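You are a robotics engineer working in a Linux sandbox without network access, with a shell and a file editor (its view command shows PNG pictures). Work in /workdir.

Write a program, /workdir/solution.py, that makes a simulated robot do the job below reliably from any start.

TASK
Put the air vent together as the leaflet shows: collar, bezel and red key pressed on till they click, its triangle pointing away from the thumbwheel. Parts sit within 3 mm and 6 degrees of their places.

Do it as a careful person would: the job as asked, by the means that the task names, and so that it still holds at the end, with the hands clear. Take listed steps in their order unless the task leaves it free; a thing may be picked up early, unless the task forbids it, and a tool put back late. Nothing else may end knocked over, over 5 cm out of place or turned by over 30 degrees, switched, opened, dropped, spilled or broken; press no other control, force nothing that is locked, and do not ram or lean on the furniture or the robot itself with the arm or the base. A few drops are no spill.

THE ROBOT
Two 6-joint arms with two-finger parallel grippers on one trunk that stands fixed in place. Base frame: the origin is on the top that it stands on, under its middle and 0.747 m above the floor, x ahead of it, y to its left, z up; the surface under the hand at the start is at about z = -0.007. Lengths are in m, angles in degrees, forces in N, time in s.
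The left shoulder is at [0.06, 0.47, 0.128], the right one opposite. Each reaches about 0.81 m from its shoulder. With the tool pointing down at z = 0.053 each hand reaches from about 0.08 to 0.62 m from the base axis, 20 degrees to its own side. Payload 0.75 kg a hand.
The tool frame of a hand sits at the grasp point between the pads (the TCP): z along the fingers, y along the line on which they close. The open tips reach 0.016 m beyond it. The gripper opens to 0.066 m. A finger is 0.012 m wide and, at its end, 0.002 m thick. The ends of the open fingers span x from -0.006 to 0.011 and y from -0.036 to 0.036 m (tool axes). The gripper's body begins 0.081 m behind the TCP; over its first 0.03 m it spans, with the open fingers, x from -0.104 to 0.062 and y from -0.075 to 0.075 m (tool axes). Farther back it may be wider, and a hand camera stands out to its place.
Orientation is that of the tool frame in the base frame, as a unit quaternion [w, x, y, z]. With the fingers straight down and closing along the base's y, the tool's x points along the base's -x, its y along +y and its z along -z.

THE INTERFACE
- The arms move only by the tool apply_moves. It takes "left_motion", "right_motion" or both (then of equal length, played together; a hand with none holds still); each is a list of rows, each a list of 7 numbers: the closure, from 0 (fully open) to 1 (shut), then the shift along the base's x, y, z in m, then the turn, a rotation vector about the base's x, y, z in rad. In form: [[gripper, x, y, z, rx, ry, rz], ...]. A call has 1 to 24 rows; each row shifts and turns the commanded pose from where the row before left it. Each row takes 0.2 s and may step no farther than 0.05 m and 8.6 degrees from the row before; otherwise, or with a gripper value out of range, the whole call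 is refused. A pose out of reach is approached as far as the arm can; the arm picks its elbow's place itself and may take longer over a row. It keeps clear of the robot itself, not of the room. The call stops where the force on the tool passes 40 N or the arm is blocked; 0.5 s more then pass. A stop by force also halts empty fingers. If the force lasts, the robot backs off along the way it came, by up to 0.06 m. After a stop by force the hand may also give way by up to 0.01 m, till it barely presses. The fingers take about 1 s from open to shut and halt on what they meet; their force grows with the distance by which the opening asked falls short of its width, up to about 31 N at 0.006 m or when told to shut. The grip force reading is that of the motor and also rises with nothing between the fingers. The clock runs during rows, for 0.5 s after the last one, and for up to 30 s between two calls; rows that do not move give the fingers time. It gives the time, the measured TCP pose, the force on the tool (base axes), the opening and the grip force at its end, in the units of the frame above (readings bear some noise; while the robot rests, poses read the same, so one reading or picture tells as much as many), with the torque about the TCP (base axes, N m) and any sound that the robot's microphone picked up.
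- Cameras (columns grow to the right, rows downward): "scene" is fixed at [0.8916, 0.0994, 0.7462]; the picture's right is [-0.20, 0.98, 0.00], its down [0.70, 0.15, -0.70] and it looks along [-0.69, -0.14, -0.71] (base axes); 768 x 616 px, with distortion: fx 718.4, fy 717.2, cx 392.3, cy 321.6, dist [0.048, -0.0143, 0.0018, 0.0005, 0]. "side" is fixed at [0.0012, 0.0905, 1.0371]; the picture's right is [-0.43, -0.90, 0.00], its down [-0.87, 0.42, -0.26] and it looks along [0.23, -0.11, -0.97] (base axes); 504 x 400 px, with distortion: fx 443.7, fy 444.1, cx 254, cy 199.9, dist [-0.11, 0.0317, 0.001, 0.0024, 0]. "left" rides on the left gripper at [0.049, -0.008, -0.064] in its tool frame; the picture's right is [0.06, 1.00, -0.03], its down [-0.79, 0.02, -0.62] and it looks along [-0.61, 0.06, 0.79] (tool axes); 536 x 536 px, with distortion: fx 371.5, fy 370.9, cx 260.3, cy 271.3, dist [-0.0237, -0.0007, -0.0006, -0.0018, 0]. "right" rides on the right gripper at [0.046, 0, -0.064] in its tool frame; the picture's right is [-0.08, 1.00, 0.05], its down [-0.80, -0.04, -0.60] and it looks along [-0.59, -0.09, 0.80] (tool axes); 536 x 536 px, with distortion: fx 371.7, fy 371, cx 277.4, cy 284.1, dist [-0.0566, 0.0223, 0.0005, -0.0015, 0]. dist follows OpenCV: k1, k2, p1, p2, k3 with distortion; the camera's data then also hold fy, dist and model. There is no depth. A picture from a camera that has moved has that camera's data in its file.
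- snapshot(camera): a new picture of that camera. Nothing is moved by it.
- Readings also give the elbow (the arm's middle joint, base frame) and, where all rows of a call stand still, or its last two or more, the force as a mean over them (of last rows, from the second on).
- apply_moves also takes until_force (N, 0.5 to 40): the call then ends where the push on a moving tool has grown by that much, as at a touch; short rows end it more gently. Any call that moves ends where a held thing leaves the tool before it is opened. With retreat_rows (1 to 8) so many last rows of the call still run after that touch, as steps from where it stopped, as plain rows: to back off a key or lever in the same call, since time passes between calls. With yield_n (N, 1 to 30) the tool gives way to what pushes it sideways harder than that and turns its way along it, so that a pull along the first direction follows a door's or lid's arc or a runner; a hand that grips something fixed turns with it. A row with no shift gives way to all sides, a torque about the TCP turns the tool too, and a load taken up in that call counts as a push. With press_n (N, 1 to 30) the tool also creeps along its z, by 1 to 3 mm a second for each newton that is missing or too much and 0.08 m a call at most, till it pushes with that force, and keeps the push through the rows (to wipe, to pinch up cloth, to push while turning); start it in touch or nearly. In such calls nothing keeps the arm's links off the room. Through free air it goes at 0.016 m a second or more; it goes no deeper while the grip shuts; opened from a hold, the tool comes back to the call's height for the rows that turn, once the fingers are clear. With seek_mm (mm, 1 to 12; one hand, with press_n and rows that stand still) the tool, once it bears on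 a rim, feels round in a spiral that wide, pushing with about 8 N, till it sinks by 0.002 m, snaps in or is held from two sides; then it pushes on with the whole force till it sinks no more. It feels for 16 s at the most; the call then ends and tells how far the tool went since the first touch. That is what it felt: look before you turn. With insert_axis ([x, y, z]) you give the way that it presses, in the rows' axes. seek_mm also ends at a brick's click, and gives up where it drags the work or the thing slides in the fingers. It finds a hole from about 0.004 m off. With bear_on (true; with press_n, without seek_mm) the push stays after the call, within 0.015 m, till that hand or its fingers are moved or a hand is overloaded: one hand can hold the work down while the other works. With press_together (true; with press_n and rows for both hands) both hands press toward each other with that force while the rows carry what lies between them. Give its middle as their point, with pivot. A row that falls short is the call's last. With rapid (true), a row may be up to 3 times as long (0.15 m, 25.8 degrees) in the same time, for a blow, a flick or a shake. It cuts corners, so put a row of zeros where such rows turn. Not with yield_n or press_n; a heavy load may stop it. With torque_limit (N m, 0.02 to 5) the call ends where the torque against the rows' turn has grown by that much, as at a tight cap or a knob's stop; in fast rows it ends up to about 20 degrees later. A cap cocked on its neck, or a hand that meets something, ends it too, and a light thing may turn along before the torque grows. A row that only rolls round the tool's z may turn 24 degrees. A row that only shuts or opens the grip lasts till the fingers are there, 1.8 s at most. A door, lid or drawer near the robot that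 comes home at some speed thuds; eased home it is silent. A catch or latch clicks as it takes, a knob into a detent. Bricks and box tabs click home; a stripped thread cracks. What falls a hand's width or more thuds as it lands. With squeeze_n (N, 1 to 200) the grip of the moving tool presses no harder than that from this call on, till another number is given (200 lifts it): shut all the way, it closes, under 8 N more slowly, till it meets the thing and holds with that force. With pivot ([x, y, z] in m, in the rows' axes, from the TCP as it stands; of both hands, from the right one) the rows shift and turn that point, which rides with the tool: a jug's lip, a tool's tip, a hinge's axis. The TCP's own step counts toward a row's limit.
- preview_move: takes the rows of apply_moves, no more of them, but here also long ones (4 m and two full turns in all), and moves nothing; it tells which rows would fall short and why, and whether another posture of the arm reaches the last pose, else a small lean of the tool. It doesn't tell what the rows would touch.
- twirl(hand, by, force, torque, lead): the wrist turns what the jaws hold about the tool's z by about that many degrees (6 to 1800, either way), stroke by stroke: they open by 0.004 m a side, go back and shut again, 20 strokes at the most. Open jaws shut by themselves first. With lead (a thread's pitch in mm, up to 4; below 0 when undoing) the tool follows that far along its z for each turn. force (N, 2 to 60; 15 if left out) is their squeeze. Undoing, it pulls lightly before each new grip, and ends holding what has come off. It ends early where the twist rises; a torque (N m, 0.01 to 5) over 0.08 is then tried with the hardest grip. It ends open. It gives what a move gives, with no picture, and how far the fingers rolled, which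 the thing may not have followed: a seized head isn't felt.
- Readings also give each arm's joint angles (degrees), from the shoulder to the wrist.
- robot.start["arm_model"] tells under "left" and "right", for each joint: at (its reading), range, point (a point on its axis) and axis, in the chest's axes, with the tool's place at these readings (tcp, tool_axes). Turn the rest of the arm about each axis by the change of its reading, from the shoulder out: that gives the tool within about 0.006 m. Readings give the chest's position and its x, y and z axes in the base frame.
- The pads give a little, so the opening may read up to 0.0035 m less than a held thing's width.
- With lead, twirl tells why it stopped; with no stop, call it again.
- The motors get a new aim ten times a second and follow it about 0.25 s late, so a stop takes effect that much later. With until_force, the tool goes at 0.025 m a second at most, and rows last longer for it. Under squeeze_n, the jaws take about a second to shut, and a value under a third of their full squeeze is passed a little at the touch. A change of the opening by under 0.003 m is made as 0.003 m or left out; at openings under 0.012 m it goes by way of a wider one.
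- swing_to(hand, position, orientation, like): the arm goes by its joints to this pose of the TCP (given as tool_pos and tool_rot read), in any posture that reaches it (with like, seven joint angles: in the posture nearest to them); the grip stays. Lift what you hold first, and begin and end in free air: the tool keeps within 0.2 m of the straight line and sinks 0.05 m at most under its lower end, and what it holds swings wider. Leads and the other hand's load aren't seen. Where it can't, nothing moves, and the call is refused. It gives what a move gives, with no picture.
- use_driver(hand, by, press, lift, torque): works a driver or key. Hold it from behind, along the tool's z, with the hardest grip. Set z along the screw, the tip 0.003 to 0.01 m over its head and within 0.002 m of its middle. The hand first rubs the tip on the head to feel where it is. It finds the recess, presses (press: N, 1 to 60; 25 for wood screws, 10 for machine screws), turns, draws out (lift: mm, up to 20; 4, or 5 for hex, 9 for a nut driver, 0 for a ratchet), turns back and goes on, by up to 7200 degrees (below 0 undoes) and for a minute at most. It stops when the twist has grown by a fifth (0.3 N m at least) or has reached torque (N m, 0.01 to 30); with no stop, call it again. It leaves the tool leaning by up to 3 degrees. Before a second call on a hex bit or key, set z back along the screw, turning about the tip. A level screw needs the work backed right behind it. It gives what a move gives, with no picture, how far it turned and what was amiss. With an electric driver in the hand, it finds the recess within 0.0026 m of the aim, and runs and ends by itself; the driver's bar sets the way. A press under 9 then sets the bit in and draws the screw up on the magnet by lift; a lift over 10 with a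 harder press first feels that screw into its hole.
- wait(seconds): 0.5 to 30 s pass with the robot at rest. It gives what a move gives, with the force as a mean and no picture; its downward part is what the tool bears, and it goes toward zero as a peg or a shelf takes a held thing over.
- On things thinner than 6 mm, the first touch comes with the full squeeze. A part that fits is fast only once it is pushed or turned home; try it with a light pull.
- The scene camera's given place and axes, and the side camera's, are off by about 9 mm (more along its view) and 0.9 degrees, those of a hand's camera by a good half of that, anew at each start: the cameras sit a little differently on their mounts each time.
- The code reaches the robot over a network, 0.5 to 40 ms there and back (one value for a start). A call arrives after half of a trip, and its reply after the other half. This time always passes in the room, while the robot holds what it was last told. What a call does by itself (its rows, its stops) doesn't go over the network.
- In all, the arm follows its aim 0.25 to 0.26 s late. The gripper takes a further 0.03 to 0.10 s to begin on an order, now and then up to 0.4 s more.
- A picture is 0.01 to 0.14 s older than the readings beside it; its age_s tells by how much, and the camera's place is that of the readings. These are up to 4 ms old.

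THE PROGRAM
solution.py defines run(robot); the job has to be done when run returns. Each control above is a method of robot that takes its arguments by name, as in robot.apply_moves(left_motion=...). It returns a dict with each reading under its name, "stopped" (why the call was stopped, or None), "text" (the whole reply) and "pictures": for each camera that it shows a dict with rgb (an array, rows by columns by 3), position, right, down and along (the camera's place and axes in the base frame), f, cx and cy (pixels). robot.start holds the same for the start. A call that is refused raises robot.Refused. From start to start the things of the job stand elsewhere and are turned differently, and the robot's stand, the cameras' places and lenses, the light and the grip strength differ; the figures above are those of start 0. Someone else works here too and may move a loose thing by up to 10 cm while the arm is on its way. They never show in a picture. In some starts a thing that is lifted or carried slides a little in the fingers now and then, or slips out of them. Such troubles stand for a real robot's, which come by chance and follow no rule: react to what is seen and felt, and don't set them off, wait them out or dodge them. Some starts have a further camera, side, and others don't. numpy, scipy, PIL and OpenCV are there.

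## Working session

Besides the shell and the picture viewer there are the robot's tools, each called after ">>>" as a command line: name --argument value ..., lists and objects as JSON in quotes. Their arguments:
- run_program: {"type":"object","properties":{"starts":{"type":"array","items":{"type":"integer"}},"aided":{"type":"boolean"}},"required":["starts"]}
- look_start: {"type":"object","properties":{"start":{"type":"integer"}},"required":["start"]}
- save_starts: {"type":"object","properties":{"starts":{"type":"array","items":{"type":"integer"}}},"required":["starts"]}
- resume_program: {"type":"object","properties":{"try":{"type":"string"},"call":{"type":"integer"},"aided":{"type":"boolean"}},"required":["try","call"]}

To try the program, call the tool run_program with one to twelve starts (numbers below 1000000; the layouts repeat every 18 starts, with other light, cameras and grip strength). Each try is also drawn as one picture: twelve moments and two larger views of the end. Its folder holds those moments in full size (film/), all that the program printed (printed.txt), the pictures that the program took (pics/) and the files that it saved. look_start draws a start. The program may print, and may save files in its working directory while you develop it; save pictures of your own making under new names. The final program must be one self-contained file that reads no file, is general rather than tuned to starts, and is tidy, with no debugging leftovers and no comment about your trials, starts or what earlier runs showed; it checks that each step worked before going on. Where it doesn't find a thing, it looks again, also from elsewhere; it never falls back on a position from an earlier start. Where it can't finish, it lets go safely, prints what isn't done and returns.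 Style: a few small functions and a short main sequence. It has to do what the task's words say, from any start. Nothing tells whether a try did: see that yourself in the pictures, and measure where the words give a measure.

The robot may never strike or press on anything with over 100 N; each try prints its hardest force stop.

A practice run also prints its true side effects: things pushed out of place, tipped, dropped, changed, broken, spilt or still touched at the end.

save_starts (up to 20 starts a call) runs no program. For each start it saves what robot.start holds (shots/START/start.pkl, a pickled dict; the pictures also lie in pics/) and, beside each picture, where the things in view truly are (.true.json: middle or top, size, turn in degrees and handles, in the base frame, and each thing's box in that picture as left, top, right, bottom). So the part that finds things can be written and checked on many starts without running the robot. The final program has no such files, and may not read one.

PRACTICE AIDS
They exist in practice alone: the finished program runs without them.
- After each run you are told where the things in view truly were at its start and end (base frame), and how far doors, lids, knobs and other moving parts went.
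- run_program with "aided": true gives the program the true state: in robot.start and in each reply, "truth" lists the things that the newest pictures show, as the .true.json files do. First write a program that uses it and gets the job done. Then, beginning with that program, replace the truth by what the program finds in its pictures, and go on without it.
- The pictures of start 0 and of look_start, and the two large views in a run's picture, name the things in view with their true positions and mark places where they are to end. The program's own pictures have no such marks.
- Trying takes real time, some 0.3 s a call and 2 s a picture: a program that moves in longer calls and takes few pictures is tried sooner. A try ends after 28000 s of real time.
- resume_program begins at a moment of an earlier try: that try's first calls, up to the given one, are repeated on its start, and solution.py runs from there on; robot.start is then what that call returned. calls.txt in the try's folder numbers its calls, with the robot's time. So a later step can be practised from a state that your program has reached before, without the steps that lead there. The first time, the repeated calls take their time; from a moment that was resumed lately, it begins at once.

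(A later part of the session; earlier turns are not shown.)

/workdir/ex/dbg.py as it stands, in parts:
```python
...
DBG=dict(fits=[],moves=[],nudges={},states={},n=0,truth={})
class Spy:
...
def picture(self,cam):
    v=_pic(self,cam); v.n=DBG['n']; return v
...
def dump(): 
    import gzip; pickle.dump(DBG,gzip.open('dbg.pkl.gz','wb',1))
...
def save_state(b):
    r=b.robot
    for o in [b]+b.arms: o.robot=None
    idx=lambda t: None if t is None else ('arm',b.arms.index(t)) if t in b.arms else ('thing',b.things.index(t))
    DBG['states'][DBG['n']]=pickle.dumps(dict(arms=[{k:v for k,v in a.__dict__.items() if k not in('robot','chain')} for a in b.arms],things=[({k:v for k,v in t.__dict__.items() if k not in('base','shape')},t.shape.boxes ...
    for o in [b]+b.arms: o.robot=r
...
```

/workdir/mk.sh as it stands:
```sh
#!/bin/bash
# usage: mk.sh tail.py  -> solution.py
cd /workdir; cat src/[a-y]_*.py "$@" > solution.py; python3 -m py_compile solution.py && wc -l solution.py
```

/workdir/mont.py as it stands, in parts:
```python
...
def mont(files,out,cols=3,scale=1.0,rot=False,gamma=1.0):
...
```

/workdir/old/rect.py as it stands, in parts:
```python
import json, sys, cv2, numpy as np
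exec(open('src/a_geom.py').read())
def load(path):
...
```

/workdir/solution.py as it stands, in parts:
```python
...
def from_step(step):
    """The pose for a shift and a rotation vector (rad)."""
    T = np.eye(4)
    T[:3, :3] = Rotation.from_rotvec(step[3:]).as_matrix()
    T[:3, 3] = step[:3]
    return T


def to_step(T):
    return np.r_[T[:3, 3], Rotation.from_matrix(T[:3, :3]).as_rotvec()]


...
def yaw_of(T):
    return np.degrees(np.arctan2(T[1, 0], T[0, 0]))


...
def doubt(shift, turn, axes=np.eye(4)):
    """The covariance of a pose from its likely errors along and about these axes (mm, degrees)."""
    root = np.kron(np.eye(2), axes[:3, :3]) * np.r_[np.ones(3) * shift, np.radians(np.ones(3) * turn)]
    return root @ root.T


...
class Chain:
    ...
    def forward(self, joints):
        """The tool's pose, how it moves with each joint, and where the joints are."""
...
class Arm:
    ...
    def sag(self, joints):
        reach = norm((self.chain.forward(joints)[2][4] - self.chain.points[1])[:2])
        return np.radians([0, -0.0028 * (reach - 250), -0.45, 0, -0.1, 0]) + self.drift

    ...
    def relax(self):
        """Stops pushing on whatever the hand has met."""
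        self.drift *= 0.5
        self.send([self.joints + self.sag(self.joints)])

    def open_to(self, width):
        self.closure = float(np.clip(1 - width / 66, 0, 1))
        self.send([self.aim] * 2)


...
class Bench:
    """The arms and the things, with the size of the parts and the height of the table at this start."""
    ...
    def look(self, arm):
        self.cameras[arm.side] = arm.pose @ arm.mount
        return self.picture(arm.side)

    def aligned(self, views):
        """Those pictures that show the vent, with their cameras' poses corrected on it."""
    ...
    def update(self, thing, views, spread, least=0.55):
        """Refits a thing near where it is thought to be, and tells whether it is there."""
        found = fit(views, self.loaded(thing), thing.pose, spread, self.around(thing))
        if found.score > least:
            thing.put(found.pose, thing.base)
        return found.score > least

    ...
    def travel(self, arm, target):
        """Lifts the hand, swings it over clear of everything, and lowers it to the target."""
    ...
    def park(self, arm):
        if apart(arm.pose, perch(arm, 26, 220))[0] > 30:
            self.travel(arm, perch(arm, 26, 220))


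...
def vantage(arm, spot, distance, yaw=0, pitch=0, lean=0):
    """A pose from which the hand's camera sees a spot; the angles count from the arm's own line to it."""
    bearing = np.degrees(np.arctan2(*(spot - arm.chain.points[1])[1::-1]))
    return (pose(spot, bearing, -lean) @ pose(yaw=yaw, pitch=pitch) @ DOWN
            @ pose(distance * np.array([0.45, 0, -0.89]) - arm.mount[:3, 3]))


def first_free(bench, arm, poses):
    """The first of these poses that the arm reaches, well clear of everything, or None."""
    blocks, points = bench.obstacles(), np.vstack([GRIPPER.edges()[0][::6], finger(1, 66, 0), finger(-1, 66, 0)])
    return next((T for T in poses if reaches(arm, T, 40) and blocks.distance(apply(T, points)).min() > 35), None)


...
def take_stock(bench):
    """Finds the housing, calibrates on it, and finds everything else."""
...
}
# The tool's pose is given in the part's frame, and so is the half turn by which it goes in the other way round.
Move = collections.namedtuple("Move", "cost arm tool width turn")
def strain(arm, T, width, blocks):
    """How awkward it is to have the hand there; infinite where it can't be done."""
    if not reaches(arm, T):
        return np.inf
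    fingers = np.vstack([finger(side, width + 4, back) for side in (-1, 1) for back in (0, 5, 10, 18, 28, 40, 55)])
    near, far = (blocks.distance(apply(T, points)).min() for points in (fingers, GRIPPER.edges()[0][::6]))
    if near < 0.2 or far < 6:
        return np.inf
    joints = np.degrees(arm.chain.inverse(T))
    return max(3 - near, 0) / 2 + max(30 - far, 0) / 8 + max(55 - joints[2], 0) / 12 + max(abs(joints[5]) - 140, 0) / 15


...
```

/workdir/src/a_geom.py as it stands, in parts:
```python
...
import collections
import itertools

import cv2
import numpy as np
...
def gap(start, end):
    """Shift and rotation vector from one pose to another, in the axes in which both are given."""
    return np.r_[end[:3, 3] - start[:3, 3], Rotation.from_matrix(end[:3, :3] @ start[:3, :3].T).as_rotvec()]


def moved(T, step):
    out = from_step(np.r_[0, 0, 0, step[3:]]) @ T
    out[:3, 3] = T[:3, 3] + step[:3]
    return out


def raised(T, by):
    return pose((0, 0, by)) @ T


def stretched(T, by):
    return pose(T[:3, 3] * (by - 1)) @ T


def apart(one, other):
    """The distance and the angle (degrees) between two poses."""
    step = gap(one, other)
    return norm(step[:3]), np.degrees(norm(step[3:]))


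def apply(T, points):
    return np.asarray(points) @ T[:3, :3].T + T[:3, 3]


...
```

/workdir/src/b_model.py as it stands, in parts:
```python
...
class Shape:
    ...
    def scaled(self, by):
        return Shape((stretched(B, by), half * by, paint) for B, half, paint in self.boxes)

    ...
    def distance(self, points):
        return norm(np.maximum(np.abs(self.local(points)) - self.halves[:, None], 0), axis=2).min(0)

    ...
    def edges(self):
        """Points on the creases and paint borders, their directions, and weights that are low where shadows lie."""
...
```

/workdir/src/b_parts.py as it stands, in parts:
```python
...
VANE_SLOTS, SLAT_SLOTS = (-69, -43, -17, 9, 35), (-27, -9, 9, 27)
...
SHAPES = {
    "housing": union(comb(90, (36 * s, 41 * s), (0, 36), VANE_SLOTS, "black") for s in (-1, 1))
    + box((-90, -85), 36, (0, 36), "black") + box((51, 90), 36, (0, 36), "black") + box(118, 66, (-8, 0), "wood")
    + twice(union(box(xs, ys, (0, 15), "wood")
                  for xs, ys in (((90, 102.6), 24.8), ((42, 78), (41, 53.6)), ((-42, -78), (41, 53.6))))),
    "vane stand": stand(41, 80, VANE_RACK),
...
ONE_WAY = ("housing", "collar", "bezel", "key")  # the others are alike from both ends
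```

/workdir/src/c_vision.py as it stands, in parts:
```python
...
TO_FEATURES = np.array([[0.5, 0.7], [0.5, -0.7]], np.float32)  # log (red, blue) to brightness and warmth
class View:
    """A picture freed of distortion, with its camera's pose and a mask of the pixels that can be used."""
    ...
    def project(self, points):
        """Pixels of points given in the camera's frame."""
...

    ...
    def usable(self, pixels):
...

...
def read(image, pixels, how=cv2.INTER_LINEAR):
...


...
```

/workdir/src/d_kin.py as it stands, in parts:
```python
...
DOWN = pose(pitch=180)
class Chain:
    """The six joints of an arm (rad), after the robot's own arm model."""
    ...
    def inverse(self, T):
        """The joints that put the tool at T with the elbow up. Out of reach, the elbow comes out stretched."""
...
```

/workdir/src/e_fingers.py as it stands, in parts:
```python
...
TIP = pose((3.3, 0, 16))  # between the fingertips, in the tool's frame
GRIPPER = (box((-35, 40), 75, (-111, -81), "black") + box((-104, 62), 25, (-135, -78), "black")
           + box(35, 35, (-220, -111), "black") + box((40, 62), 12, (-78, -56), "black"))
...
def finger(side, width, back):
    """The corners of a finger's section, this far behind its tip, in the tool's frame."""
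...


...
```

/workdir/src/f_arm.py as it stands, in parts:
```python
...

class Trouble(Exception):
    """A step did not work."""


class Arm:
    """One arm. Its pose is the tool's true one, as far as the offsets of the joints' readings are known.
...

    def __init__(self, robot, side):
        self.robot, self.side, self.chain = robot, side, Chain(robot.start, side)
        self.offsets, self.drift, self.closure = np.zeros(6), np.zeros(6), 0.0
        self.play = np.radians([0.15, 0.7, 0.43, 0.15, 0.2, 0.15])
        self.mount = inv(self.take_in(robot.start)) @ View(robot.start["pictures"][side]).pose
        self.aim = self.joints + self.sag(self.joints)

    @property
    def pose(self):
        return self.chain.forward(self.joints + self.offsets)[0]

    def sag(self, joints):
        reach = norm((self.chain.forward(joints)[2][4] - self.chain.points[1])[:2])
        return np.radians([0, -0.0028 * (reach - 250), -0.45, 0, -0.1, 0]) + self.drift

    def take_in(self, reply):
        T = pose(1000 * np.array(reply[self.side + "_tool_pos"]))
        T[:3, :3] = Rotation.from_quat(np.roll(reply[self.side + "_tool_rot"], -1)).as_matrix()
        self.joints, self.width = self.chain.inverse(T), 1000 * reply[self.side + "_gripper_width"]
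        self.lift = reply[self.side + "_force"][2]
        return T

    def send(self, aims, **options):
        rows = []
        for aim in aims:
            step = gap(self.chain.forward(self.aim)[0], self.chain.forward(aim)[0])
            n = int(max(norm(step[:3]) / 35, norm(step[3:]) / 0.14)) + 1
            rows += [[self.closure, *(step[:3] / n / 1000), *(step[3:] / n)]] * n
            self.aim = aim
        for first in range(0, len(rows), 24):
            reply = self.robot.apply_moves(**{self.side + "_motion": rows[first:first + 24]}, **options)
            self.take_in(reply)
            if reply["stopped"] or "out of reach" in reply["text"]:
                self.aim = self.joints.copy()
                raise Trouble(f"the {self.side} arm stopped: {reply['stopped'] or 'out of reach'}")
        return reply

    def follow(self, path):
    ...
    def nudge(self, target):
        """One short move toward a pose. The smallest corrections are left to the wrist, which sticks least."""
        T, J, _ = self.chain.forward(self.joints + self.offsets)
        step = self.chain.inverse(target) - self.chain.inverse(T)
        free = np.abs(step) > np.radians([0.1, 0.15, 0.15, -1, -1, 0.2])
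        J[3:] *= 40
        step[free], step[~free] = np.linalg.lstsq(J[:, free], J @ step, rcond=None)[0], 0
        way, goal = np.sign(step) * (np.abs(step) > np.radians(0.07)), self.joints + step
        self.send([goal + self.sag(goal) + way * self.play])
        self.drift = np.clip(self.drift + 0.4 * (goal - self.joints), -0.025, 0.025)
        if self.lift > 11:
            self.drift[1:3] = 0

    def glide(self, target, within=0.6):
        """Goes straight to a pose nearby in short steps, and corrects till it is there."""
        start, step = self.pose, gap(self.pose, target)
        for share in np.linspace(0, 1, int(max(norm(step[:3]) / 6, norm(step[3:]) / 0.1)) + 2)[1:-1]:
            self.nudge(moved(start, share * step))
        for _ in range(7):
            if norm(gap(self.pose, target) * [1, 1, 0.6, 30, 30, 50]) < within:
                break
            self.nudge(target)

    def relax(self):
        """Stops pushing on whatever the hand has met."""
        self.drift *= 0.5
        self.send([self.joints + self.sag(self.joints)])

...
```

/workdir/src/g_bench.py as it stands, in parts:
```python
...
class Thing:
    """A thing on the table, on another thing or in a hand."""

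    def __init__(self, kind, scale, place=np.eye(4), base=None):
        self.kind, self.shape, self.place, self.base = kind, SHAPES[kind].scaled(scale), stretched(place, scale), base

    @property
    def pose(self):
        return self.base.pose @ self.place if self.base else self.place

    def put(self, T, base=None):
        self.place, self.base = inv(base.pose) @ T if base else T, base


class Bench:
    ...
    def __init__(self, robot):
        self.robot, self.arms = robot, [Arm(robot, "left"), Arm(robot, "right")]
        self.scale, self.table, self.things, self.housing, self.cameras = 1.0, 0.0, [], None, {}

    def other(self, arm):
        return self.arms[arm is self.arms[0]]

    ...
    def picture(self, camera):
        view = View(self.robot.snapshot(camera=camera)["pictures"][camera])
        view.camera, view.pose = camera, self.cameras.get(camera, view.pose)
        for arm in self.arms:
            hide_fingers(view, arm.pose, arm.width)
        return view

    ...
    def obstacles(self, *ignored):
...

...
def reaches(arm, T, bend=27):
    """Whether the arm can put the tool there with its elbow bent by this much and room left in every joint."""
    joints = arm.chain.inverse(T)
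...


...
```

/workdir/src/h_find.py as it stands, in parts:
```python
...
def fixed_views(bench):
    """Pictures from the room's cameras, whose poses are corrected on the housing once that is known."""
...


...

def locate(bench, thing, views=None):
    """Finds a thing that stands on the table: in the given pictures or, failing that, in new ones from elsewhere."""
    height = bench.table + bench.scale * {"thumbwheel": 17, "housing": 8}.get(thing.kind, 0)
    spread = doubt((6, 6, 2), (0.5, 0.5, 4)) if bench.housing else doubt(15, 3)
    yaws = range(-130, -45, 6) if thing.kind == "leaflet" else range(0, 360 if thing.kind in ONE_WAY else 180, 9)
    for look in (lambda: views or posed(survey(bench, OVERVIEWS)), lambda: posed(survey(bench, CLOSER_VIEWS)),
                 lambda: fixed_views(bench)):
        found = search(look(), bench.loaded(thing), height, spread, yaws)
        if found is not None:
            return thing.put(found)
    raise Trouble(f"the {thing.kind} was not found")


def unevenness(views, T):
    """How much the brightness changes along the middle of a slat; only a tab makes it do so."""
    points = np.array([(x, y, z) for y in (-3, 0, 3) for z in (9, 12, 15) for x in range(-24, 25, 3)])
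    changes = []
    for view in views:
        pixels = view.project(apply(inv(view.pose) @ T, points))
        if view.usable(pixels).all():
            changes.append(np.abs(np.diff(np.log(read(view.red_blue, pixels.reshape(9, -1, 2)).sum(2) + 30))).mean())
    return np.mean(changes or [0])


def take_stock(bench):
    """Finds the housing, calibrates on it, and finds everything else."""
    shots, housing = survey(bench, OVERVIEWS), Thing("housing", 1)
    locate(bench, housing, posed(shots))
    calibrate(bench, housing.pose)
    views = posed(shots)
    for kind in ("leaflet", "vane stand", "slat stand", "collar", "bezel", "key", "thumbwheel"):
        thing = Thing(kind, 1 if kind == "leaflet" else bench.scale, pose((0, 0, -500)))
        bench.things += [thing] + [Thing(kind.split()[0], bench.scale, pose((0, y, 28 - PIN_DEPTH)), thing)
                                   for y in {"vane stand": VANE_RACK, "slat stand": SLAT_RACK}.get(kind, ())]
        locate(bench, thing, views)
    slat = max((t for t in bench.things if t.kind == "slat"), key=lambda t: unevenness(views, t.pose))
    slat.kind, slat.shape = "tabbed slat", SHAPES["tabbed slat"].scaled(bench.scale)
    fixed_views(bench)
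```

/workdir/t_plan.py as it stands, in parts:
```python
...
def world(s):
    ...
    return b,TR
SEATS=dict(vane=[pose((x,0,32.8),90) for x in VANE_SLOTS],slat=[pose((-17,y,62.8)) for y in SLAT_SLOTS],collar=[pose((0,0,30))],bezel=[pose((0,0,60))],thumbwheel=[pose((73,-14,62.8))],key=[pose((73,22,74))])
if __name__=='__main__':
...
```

```bash
cd /workdir && cp -r src old/src_013 && python3 - <<'E'
import re
p='src/f_arm.py'; s=open(p).read()
s=s.replace('''    def __init__(self, robot, side):
        self.robot, self.side, self.chain = robot, side, Chain(robot.start, side)
''','''    def __init__(self, robot, side, sounds):
        self.robot, self.side, self.sounds, self.chain = robot, side, sounds, Chain(robot.start, side)
''')
s=s.replace('''        self.lift = reply[self.side + "_force"][2]
''','''        self.force = np.array(reply[self.side + "_force"])
''')
s=s.replace('''    def send(self, aims, **options):
''','''    def send(self, aims):
''')
s=s.replace('''rows[first:first + 24]}, **options)
            self.take_in(reply)
''','''rows[first:first + 24]})
            self.take_in(reply)
            self.sounds += latch_sounds(reply)
''')
s=s.replace('''or 'out of reach'}")
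        return reply
''','''or 'out of reach'}")
''')
s=s.replace("if self.lift > 11:","if self.force[2] > TOUCH:")
s=s.replace('''

class Trouble(Exception):
    """A step did not work."""
''','''

TOUCH = 12  # N; the joints' friction alone stays under this
STIFFNESS = 1000 * np.array([43, 265, 227, 10, 37, 10])  # of the joints, in N mm per rad


class Trouble(Exception):
    """A step did not work."""


def latch_sounds(reply):
    return re.findall("snap|click|pop", str(reply.get("heard")))
''')
a=s.index('    def glide'); b=s.index('    def relax')
s=s[:a]+'''    def glide(self, target, within=0.6):
        """Goes straight to a pose nearby in short steps. It ends early where it comes down on something."""
        start, step, heard = self.pose, gap(self.pose, target), len(self.sounds)
        for share in [*np.linspace(0, 1, int(max(norm(step[:3]) / 6, norm(step[3:]) / 0.1)) + 2)[1:], *[1] * 6]:
            if norm(gap(self.pose, target) * [1, 1, 0.6, 30, 30, 50]) < within:
                break
            self.nudge(moved(start, share * step))
            if step[2] < 2 and (self.force[2] > TOUCH or self.sounds[heard:]):
                break

'''+s[b:]
open(p,'w').write(s)
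p='src/a_geom.py'; s=open(p).read(); s=s.replace("import itertools\n","import itertools\nimport re\n"); open(p,'w').write(s)
p='src/g_bench.py'; s=open(p).read()
s=s.replace('''        self.robot, self.arms = robot, [Arm(robot, "left"), Arm(robot, "right")]
''','''        self.robot, self.sounds = robot, []
        self.arms = [Arm(robot, side, self.sounds) for side in ("left", "right")]
''')
s=s.replace('''    def other(self, arm):''','''    @property
    def clicked(self):
        """Whether a latch was heard to take during this step, and not to come undone again."""
        return self.sounds[-1:] in (["snap"], ["click"])

    def other(self, arm):''')
s=s.replace('''        view = View(self.robot.snapshot(camera=camera)["pictures"][camera])
''','''        reply = self.robot.snapshot(camera=camera)
        self.sounds += latch_sounds(reply)
        view = View(reply["pictures"][camera])
''')
open(p,'w').write(s)
p='src/h_find.py'; s=open(p).read()
s=s.replace('''    slat = max((t for t in bench.things if t.kind == "slat"), key=lambda t: unevenness(views, t.pose))
    slat.kind, slat.shape = "tabbed slat", SHAPES["tabbed slat"].scaled(bench.scale)
''','''    slats = [t for t in bench.things if t.kind == "slat"]
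    for slat, T in zip(slats, likeliest_tabs(views, [t.pose for t in slats])):
        slat.put(T, slat.base)
    slats[0].kind, slats[0].shape = "tabbed slat", SHAPES["tabbed slat"].scaled(bench.scale)
''')
a=s.index('def unevenness'); b=s.index('def take_stock')
s=s[:a]+'''def likeliest_tabs(views, poses):
    """Sorts the slats' poses by how much the brightness changes along their middles, as a tab makes it do."""
    points = np.array([(x, y, z) for y in (-3, 0, 3) for z in (9, 12, 15) for x in range(-24, 25, 3)])
    changes = np.zeros(len(poses))
    for view in views:
        pixels = np.vstack([view.project(apply(inv(view.pose) @ T, points)) for T in poses])
        if view.usable(pixels).all():
            brightness = np.log(read(view.red_blue, pixels[None]).sum(2) + 30).reshape(len(poses), 9, -1)
            changes += np.abs(np.diff(brightness)).sum((1, 2))
    return [poses[i] for i in np.argsort(-changes)]


'''+s[b:]
open(p,'w').write(s)
E
cat > src/i_work.py <<'E'


# ---------------------------------------------------------------- planning a move

# Where the fingertips may go on a part: a point, the turn of the closing line from the part's y, and the width there.
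GRIPS = {
    "vane": [((0, 0, -1), 0, 3.2)],
    "slat": [((x, 0, 0), 0, 4) for x in (0, -24, 24)],
    "tabbed slat": [((0, 0, 6), 0, 8)],
    "collar": [((8, y, 21), 0, 5) for y in (-38.5, 38.5)],
    "thumbwheel": [((0, 0, 6.5), 90, 12)],
    "bezel": [((18, y, 8.4), 0, 5) for y in (-38.5, 38.5)],
    "key": [((0, 0, 4), 0, 21), ((0, 0, 4), 90, 24)],
}
# The poses, counted from its seat, through which a part goes in. The fits are closer than the arms are steady, so one
# end or corner goes in first and is laid against its wall, which then guides the rest.
HOOK = [pose((2.5, 4, 21), 0, 2.7, -5), pose((2.5, 4, 8.5), 0, 2.7, -5), pose((-3, -4, 8.5), 0, 2.7, -5),
        pose((-3, -4, 1.5)), pose((-1, -1, 1.5))]
DIP = [pose((2, 0, 32), 0, -8), pose((2, 0, 15), 0, -8), pose((-5, 0, 14), 0, -8), pose((-3.5, 0, 8)),
       pose((-2, 0, 1))]
GATES = {
    "vane": [pose((0, 0, 26), 20), pose((0, 0, 11), 20), pose((2, 0, 10)), pose((2, 0, 0.7))],
    "slat": DIP, "tabbed slat": DIP, "collar": HOOK, "bezel": HOOK,
    "thumbwheel": [pose((0, 0, 25)), pose((0, 0, 14), 0, 14), pose((3, 0, 6.5), 0, 14), pose((2, 0, 1)),
                   pose((-2, 0, 0.7))],
    "key": [pose((2, 2, 14), 0, 12, -12), pose((2, 2, 4.5), 0, 12, -12), pose((-2, -3, 4.5), 0, 12, -12),
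            pose((-2, -3, 1)), pose((0, 0, 1))],
    "on the table": [pose((0, 0, 12)), pose()],
}
Spot = collections.namedtuple("Spot", "pose base")  # where a part can rest: on a thing or, with no base, on the table
# The tool's pose is given in the part's frame, and so is the half turn by which it goes in the other way round.
Move = collections.namedtuple("Move", "cost arm tool width turn spot")


def gates(bench, part, spot):
    return [spot.pose @ stretched(gate, bench.scale) for gate in GATES[part.kind if spot.base else "on the table"]]


def strain(arm, T, width, blocks):
    """How awkward it is to have the hand there; infinite where it can't be done."""
    if not reaches(arm, T):
        return np.inf
    fingers = np.vstack([finger(side, width + 4, back) for side in (-1, 1) for back in (0, 5, 10, 18, 28, 40, 55)])
    near, far = (blocks.distance(apply(T, points)).min() for points in (fingers, GRIPPER.edges()[0][::6]))
    if near < 0.2 or far < 6:
        return np.inf
    joints = np.degrees(arm.chain.inverse(T))
    return max(3 - near, 0) / 2 + max(30 - far, 0) / 8 + max(55 - joints[2], 0) / 12 + max(abs(joints[5]) - 140, 0) / 15


def best_move(bench, part, start, spot):
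    """The easiest way for one hand to take a part from a pose to a spot."""
    blocks, way, best = bench.obstacles(part), gates(bench, part, spot), Move(np.inf, *[None] * 5)
    turns = [pose(yaw=by) for by in ((0,) if part.kind in ONE_WAY else (0, 180))]
    for pitch, arm, (point, yaw, width), flip, turn in itertools.product(
            (0, 12, -12, 24, -24, 36, -36), bench.arms, GRIPS[part.kind], (0, 180), turns):
        tool = pose(np.array(point) * bench.scale + [0, 0, abs(pitch) / 24], yaw + flip, pitch) @ DOWN @ inv(TIP)
        cost = abs(pitch) / 20 + (pitch < 0) * 0.2
        for poses in ([T @ turn for T in way + [raised(way[0], 20)]], [start, raised(start, 35)]):
            if cost < best.cost:
                cost += max(strain(arm, T @ tool, width * bench.scale, blocks) for T in poses)
        if cost < best.cost:
            best = Move(cost, arm, tool, width * bench.scale, turn, spot)
    return best


def bare_spots(bench, part):
    """Spots between the arms where a new picture shows nothing but the table."""
    views, blocks, spots = fixed_views(bench), bench.obstacles(part), []
    reach = norm(part.shape.edges()[0][:, :2], axis=1).max() + 16
    disc = np.array([(x, y, 0) for x in range(-8, 9) for y in range(-8, 9) if np.hypot(x, y) <= 8]) * reach / 8
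    for middle in itertools.product(range(70, 450, 20), range(-120, 121, 30), [bench.table]):
        for view in views:
            pixels = view.project(apply(inv(view.pose), middle + disc))
            plain = np.ptp(np.log(read(view.red_blue, pixels[None])[0] + 15) @ TO_FEATURES[:, 1]) < 0.25
            if plain and blocks.distance(middle + disc + [0, 0, 5]).min() > 4:
                spots += [Spot(pose(middle, yaw) @ footing(bench, part), None) for yaw in (0, 90)]
                break
    return spots


def free_slots(bench, part):
    """The empty slots of the housing that would take this vane for a while."""
    slots = [bench.housing.pose @ stretched(seat, bench.scale) for kind, seat in STEPS if kind == part.kind]
    return [Spot(T, bench.housing) for T in slots if all(apart(T, t.pose)[0] > 8 for t in bench.things)]


def next_move(bench, part, seat):
    """The move that takes a part to its seat or, where that is too far, to a spot where the other hand takes over."""
    best = best_move(bench, part, part.pose, seat)
    if best.cost > 4.5:
        for spot in (free_slots if part.kind == "vane" else bare_spots)(bench, part):
            first = best_move(bench, part, part.pose, spot)
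            cost = first.cost + 2 + (first.cost + 2 < best.cost and best_move(bench, part, spot.pose, seat).cost)
            best = first._replace(cost=cost) if cost < best.cost else best
    if not best.arm:
        raise Trouble(f"neither hand can get at the {part.kind}")
    return best
E
cat >> src/b_parts.py <<'E'
# The leaflet's steps: each part with its seat on the housing.
STEPS = ([("vane", pose((x, 0, 32.8), 90)) for x in VANE_SLOTS] + [("collar", pose((0, 0, 30.4)))]
         + [("tabbed slat" if y == -9 else "slat", pose((-17, y, 63.2))) for y in (-9, -27, 9, 27)]
         + [("thumbwheel", pose((73, -14, 63.2))), ("bezel", pose((0, 0, 61))), ("key", pose((73, 22, 75)))])
E
python3 - <<'E'
p='/workdir/src/h_find.py'; s=open(p).read()
s=s.replace('''def locate(bench, thing, views=None):''','''def footing(bench, thing):
    """How a thing stands on the table."""
    return pose((0, 0, bench.scale * {"thumbwheel": 17, "housing": 8}.get(thing.kind, 0)))


def locate(bench, thing, views=None):''')
s=s.replace('''    height = bench.table + bench.scale * {"thumbwheel": 17, "housing": 8}.get(thing.kind, 0)
''','''    height = bench.table + footing(bench, thing)[2, 3]
''')
open(p,'w').write(s)
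E
cat > t2.py <<'E'
from sf import *
import t_plan
ims=[]
for s in (9,11,12,13,208,228):
    b,TR=t_plan.world(s); st=b.robot.start
    vs=[View(st['pictures'][n]) for n in ('scene','side') if n in st['pictures']]
    import dev; dev.fixed_views=lambda b: vs[:1]
    k=[t for t in b.things if t.kind=='key'][0]
    sp=bare_spots(b,k); im=vs[0].rgb[:,:,::-1].copy()
    for x in sp: cv2.circle(im,tuple(np.int32(vs[0].project(apply(inv(vs[0].pose),x.pose[:3,3])))),2,(0,0,255),-1)
    ims.append(im[180:,130:640]); print(s,len(sp))
mont(ims,'v/m.png',3)
E
python3 t2.py
```

```text
9 30
11 46
12 108
13 64
208 98
228 142
```

View /workdir/v/m.png

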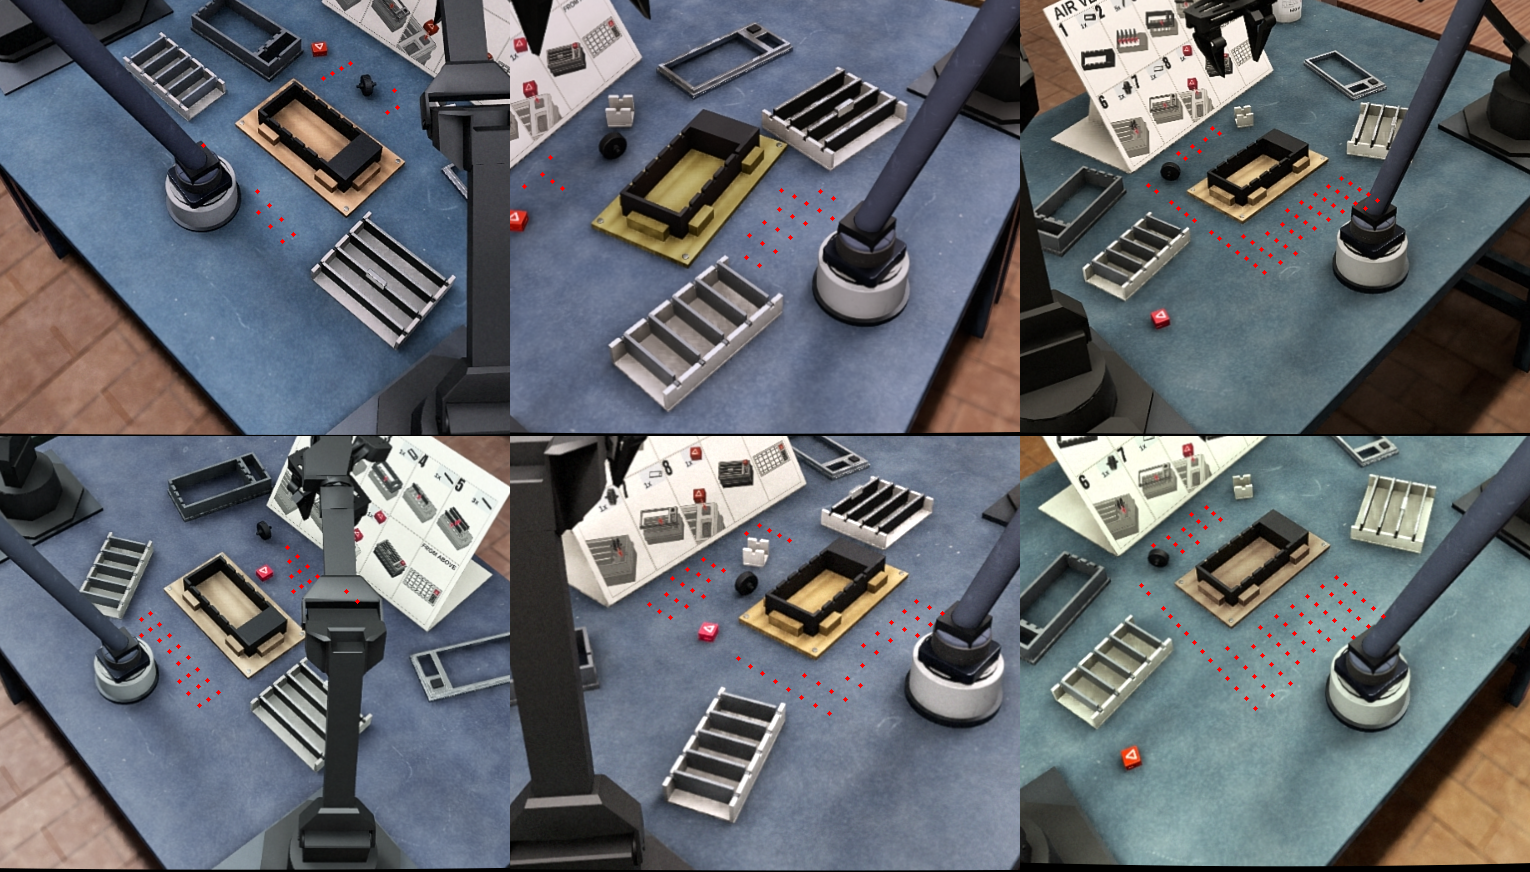

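```bash
cd /workdir && python3 - <<'E'
p='src/i_work.py'; s=open(p).read()
a=s.index('def bare_spots'); b=s.index('def free_slots')
s=s[:a]+'''def bare_spots(bench, part):
    """Spots between the arms where a new picture shows nothing but the table."""
    blocks, reach = bench.obstacles(part), norm(part.shape.edges()[0][:, :2], axis=1).max() + 16
    middles = np.array(list(itertools.product(range(75, 450, 25), range(-120, 121, 30), [bench.table])))
    disc = np.array([(x, y, 0) for x in range(-8, 9) for y in range(-8, 9) if np.hypot(x, y) <= 8]) * reach / 8
    plain = np.zeros(len(middles), bool)
    for view in fixed_views(bench):
        pixels = view.project(apply(inv(view.pose), middles[:, None] + disc))
        colours = np.log(read(view.red_blue, pixels) + 15) @ TO_FEATURES
        plain |= (np.abs(colours - np.median(colours, (0, 1))) < (0.55, 0.18)).all((1, 2))
    return [Spot(pose(middle, yaw) @ footing(bench, part), None) for middle in middles[plain] for yaw in (0, 90)
            if blocks.distance(middle + disc + [0, 0, 5]).min() > 4]


'''+s[b:]
open(p,'w').write(s)
E
cat > src/j_handle.py <<'E'


# ---------------------------------------------------------------- handling a part

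# Half the length and half the width of what a part rests on.
BEARINGS = {"vane": (38, 0), "slat": (70, 0), "tabbed slat": (70, 0), "thumbwheel": (14, 0), "collar": (90, 41),
            "bezel": (90, 41), "key": (12, 10)}
# Where the parts that click on are pressed. A frame only rocks unless both its ends are pressed.
PRESS_POINTS = {"collar": [(-87.5, 0, 36), (87.5, 0, 36)], "bezel": [(-87.5, 0, 14), (87.5, 0, 14)], "key": [(0, 0, 13)]}


def misfit(part, spot):
    """How far the part's worst end or corner is from where it should rest."""
    points = np.array([(x, y, 0) for x in (-1, 1) for y in (-1, 1)]) * [*BEARINGS[part.kind], 0]
    return norm(apply(part.pose, points) - apply(spot.pose, points), axis=1).max()


def holds(arm, move):
    return abs(arm.width + 1 - move.width) < min(3, move.width / 2)


def sight(bench, arm, part):
    """Refits a part, or the stand that bears it, in a picture from this hand."""
    thing = part if part.base in (None, bench.housing) else part.base
    shift, turn = (12, 8) if part.base is None else (1, 1) if thing is part else (6, 3)
    if not bench.update(thing, [bench.look(arm)], doubt((shift, shift, 1.5), (0.4, 0.4, turn)), 0.45):
        raise Trouble(f"the {part.kind} is not where it was")


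def pick(bench, part, move):
    """Grips a part and lifts it. Gives the spot where it was."""
    arm = move.arm
    bench.park(bench.other(arm))
    arm.closure = 1 - (move.width + 11) / 66
    bench.travel(arm, raised(part.pose @ move.tool, 35))
    sight(bench, arm, part)
    arm.glide(raised(part.pose @ move.tool, 18), 1.5)
    arm.glide(part.pose @ move.tool)
    origin, slide = Spot(part.pose @ move.turn, part.base), to_step(inv(arm.pose) @ part.pose @ move.tool)
    arm.open_to(0)
    if not holds(arm, move):
        raise Trouble(f"the fingers did not close on the {part.kind}")
    part.put(arm.pose @ from_step(slide * [1, 0, 1, 0, 1, 0]) @ inv(move.tool) @ move.turn, arm)
    arm.glide(raised(arm.pose, 24), 3)
    return origin


def observe(bench, arm, spot):
    """Brings a free hand to where it sees a spot from the side."""
    T = first_free(bench, arm, (vantage(arm, spot, 310, 0, pitch) for pitch in (-28, -20, -12)))
    if T is not None and apart(arm.pose, T)[0] > 30:
        arm.closure = 0.0
        bench.travel(arm, T)


def all_views(bench, arm):
    return [bench.look(arm)] + bench.aligned([bench.look(bench.other(arm)), bench.picture("scene")])


def watch(bench, part, move, loose):
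    """Refits the part in the hand, since it may have slid."""
    spread = loose ** 2 * doubt((1, 0.3, 1), (1, 2.5, 0.5), move.arm.pose)
    if not (holds(move.arm, move) and bench.update(part, all_views(bench, move.arm), spread, 0.25)):
        raise Trouble(f"the {part.kind} is not in the hand")


def place(bench, part, move, spot):
    """Tries to bring the part in the hand to a spot. If it doesn't go in, it is lifted off again."""
    arm, way = move.arm, gates(bench, part, spot)
    bench.travel(arm, raised(way[0], 10) @ inv(part.place))
    if spot.base is bench.housing:
        observe(bench, bench.other(arm), way[0][:3, 3])
    watch(bench, part, move, 2)
    for gate in way:
        if not bench.clicked:
            arm.glide(gate @ inv(part.place), 0.8)
    arm.relax()
    watch(bench, part, move, 1)
    if bench.clicked or misfit(part, spot) < 4.6:
        return True
    arm.glide(raised(arm.pose, 20), 3)
    return False


def release(arm, part, spot):
    part.put(spot.pose, spot.base)
    arm.open_to(arm.width + 9)
    arm.glide(raised(arm.pose, 20), 3)


def carry(bench, part, move):
    """Takes a part to its spot, or back to where it was if it won't go in."""
    origin = pick(bench, part, move)
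    for spot in [move.spot] * 3 + [origin] * 2:
        if place(bench, part, move, spot):
            release(move.arm, part, spot)
            if spot.base is bench.housing:
                seen = bench.update(part, all_views(bench, move.arm), doubt((1.5, 1.5, 2.5), 2), 0.35)
                if not bench.clicked and not (seen and misfit(part, spot) < 4.6):
                    raise Trouble(f"the {part.kind} did not stay in its place")
            return
    raise Trouble(f"the {part.kind} could not be set down")


def pressing_pose(bench, arm, point):
    """The shut fingertips on a point of the vent, with the hand leaning away from the other one."""
    yaw = yaw_of(bench.housing.pose) + 180 * (apply(inv(bench.housing.pose), arm.chain.points[1])[0] < 0)
    return pose(point, yaw, 15) @ DOWN @ inv(TIP)


def press(bench, part, seat):
    """Presses a part on, a little harder each time, till it clicks."""
    points = sorted(apply(seat.pose, np.array(PRESS_POINTS[part.kind]) * bench.scale), key=lambda p: -p[1])
    arms = bench.arms if points[1:] else [min(bench.arms, key=lambda arm: norm(arm.chain.points[1] - points[0]))]
    for arm in bench.arms:
        bench.park(arm)
    for arm, point in zip(arms, points):
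        arm.closure = 1.0
        bench.travel(arm, raised(pressing_pose(bench, arm, point), 22))
        for height in (10, 3):
            arm.glide(raised(pressing_pose(bench, arm, point), height), 1.2)
    rests = [(arm, arm.joints + arm.sag(arm.joints)) for arm in arms]
    for force, (arm, rest) in itertools.product(range(4, 34, 4), rests):
        if not bench.clicked and norm(arm.force) < 31:
            arm.send([rest - arm.chain.forward(rest)[1][2] * force / STIFFNESS] * 3)
    for arm, rest in rests:
        arm.send([rest] * 2)
    for arm in arms:
        arm.glide(raised(arm.pose, 12), 3)
    if not bench.clicked:
        raise Trouble(f"the {part.kind} did not click")
E
cat > src/k_main.py <<'E'


# ---------------------------------------------------------------- when a step fails

def free_hands(bench):
    """Opens the fingers a little and lifts both hands clear."""
    for arm in bench.arms:
        for part in [t for t in bench.things if t.base is arm]:
            part.put(part.pose)
        arm.relax()
        arm.open_to(arm.width + 9)
        arm.glide(raised(arm.pose, 20), 5)
    for arm in bench.arms:
        bench.park(arm)


def find_again(bench, part):
    if part.base is None:
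        locate(bench, part)
    elif part.base is not bench.housing:
        slats = [t for t in bench.things if t.base is part.base]
        if part.kind == "tabbed slat":
            for slat, T in zip(slats, np.roll([t.place for t in slats], -1, axis=0)):
                slat.place = T
        else:
            locate(bench, part.base)


# ---------------------------------------------------------------- the job

def install(bench, part, seat):
    bench.sounds.clear()
    for _ in range(7):
        try:
            move = next_move(bench, part, seat)
            carry(bench, part, move)
            if part.base is bench.housing and move.spot is seat:
                if part.kind in PRESS_POINTS and not bench.clicked:
                    press(bench, part, seat)
                return part.put(*seat)
        except Trouble as trouble:
            print(f"{trouble}; looking again")
            free_hands(bench)
            find_again(bench, part)
    raise Trouble(f"the {part.kind} would not go in")


def run(robot):
    bench, steps = Bench(robot), list(STEPS)
    try:
        take_stock(bench)
        rack = inv(bench.housing.pose) @ next(t.pose for t in bench.things if t.kind == "vane stand")
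        steps[:5] = sorted(steps[:5], key=lambda step: -apart(step[1], rack)[0])
        while steps:
            kind, seat = steps[0]
            part = next(t for t in bench.things if t.kind == kind and t.base is not bench.housing)
            install(bench, part, Spot(bench.housing.pose @ stretched(seat, bench.scale), bench.housing))
            steps.pop(0)
    except (Trouble, robot.Refused) as trouble:
        print(f"Stopped: {trouble}. Not done: {', '.join(kind for kind, _ in steps)}.")
    free_hands(bench)
E
cat > ex/full.py <<'E'

_place=place
def place(bench,part,move,spot):
    ok=_place(bench,part,move,spot); return ok
_misfit=misfit
def misfit(part,spot):
    m=_misfit(part,spot); who=sys._getframe(1).f_code.co_name
    DBG.setdefault('misfit',[]).append((DBG['n'],who,part.kind,m,to_step(inv(spot.pose)@part.pose)*[1,1,1,57,57,57],DBG['fits'][-1]['fit'][1]))
    LINE.append('%s%.1f'%(who[0],m)); return m
LINE=[]
_install=install
def install(bench,part,seat):
    save_state(bench); n=DBG['n']; LINE.clear()
    try: _install(bench,part,seat)
    finally: print(part.kind,n,*LINE,*bench.sounds)
_press=press
def press(bench,part,seat):
    save_state(bench); n=DBG['n']
    try: _press(bench,part,seat)
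    finally: LINE.append('F%.0f'%max(m[3][s+'_force'][2] for m in DBG['moves'] if m[0]>n for s in ('left','right')))
_carry=carry
def carry(bench,part,move):
    save_state(bench); LINE.append('%s:%.1f'%(move.arm.side[0].upper(),move.cost))
    try: return _carry(bench,part,move)
    except Trouble: LINE.append('!%d'%DBG['n']); save_state(bench); raise
_run=run
def run(robot):
    t0=time.time()
    try: _run(Spy(robot))
    finally: dump(); print(DBG['n'],round(time.time()-t0))
E
sed -i "s/if k not in('robot','chain')/if k not in('robot','chain','sounds')/; s/if k not in('robot','arms','things','housing')/if k not in('robot','arms','things','housing','sounds')/" ex/dbg.py
python3 t2.py; ./mk.sh ex/dbg.py ex/full.py; python3 -m pyflakes solution.py 2>/dev/null | head
```

```text
9 20
11 28
12 64
13 40
208 56
228 92
1229 solution.py
```

```bash
cd /workdir && cat > t_seq.py <<'E'
from sf import *
import t_plan, dev
for s in map(int,sys.argv[1:]):
    b,TR=t_plan.world(s); st=b.robot.start; t0=time.time()
    b.housing=[t for t in b.things if t.kind=='housing'][0]
    vs=[View(st['pictures'][n]) for n in ('scene','side') if n in st['pictures']]; dev.fixed_views=lambda b: vs[:1]
    sl=[t for t in b.things if t.kind=='slat'][1]; sl.kind='tabbed slat'
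    steps=list(STEPS); rack=inv(b.housing.pose)@TR['vane stand']; steps[:5]=sorted(steps[:5],key=lambda x:-apart(x[1],rack)[0]); out=[]
    for kind,seat in steps:
        p=next(t for t in b.things if t.kind==kind and t.base is not b.housing); seat=Spot(b.housing.pose@stretched(seat,b.scale),b.housing); o=kind[:3]
        for _ in range(3):
            try: m=next_move(b,p,seat)
            except Trouble: o+=' NONE'; break
            o+=' %s%.1f'%(m.arm.side[0],m.cost); p.put(*m.spot)
            if m.spot is seat: break
            o+='@%d,%d'%tuple(m.spot.pose[:2,3])
        p.put(*seat); out.append(o)
    print(s,'|'.join(out),round(time.time()-t0),flush=True)
E
python3 t_seq.py 0 1 2 4 7 9 > v/a.txt & python3 t_seq.py 11 12 13 15 16 17; wait; cat v/a.txt
```

```text
11 van l1.2|van l0.0|van l0.0|van l0.0|van l0.0|col l0.5|tab r0.8|sla r0.0|sla r0.5|sla r0.9|thu r1.1|bez r0.0|key l2.6@100,-90 r0.1 7
12 van l1.8|van l0.5|van l0.0|van l0.0|van l0.0|col l1.3|tab r0.1|sla r0.0|sla r0.0|sla r0.0|thu l2.0@125,-60 r0.0|bez r0.1|key l3.8 8
13 van l0.1|van l0.0|van l0.0|van l0.0|van l0.0|col l0.8|tab r0.8|sla r0.0|sla r0.0|sla r0.3|thu r1.8|bez r1.4|key r2.8 2
15 van l2.0@197,4 r0.0|van l1.5|van l0.1|van l0.0|van l0.0|col l1.0|tab r0.0|sla r0.0|sla r0.0|sla r0.0|thu r1.1|bez r0.0|key r0.9 2
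16 van l2.0@307,4 r0.0|van l2.1|van l0.6|van l0.0|van l0.0|col l1.2|tab r0.5|sla r0.0|sla r0.0|sla r0.4|thu r1.4|bez r0.0|key r1.0 2
17 van r2.1|van l2.0@276,-22 r0.0|van l2.0@276,-22 r0.0|van l1.1|van l0.0|col l1.4|tab r0.0|sla r0.0|sla r0.0|sla r0.0|thu r1.2|bez r0.0|key r0.0 3
0 van l1.1|van l0.0|van l0.0|van l0.0|van l0.0|col l0.6|tab r0.9|sla r0.5|sla r0.8|sla r1.1|thu r0.0|bez r0.0|key r1.4 2
1 van l1.8|van l0.0|van l0.0|van l0.0|van l0.0|col l0.0|tab r0.0|sla r0.8|sla r0.0|sla r0.0|thu r2.3|bez r1.5|key r1.3 2
2 van r2.8|van l1.8|van l0.4|van l0.0|van l0.0|col l1.1|tab r0.0|sla r0.0|sla r0.0|sla r0.0|thu r0.0|bez r1.2|key r1.4 2
4 van r0.0|van r0.0|van r0.0|van r0.6|van r0.6|col l0.8|tab l0.0|sla l0.0|sla l0.0|sla l0.0|thu r0.8|bez r1.2|key r0.0 1
7 van r1.5|van r0.7|van r0.4|van r0.0|van r0.0|col l0.0|tab l0.0|sla l0.0|sla l0.0|sla l0.0|thu r0.1|bez r1.3|key r4.7 9
9 van l0.4|van l0.0|van l0.0|van l0.0|van l0.0|col l0.2|tab r0.0|sla r0.0|sla r0.0|sla r0.0|thu r0.4|bez r0.0|key r3.5 1
```

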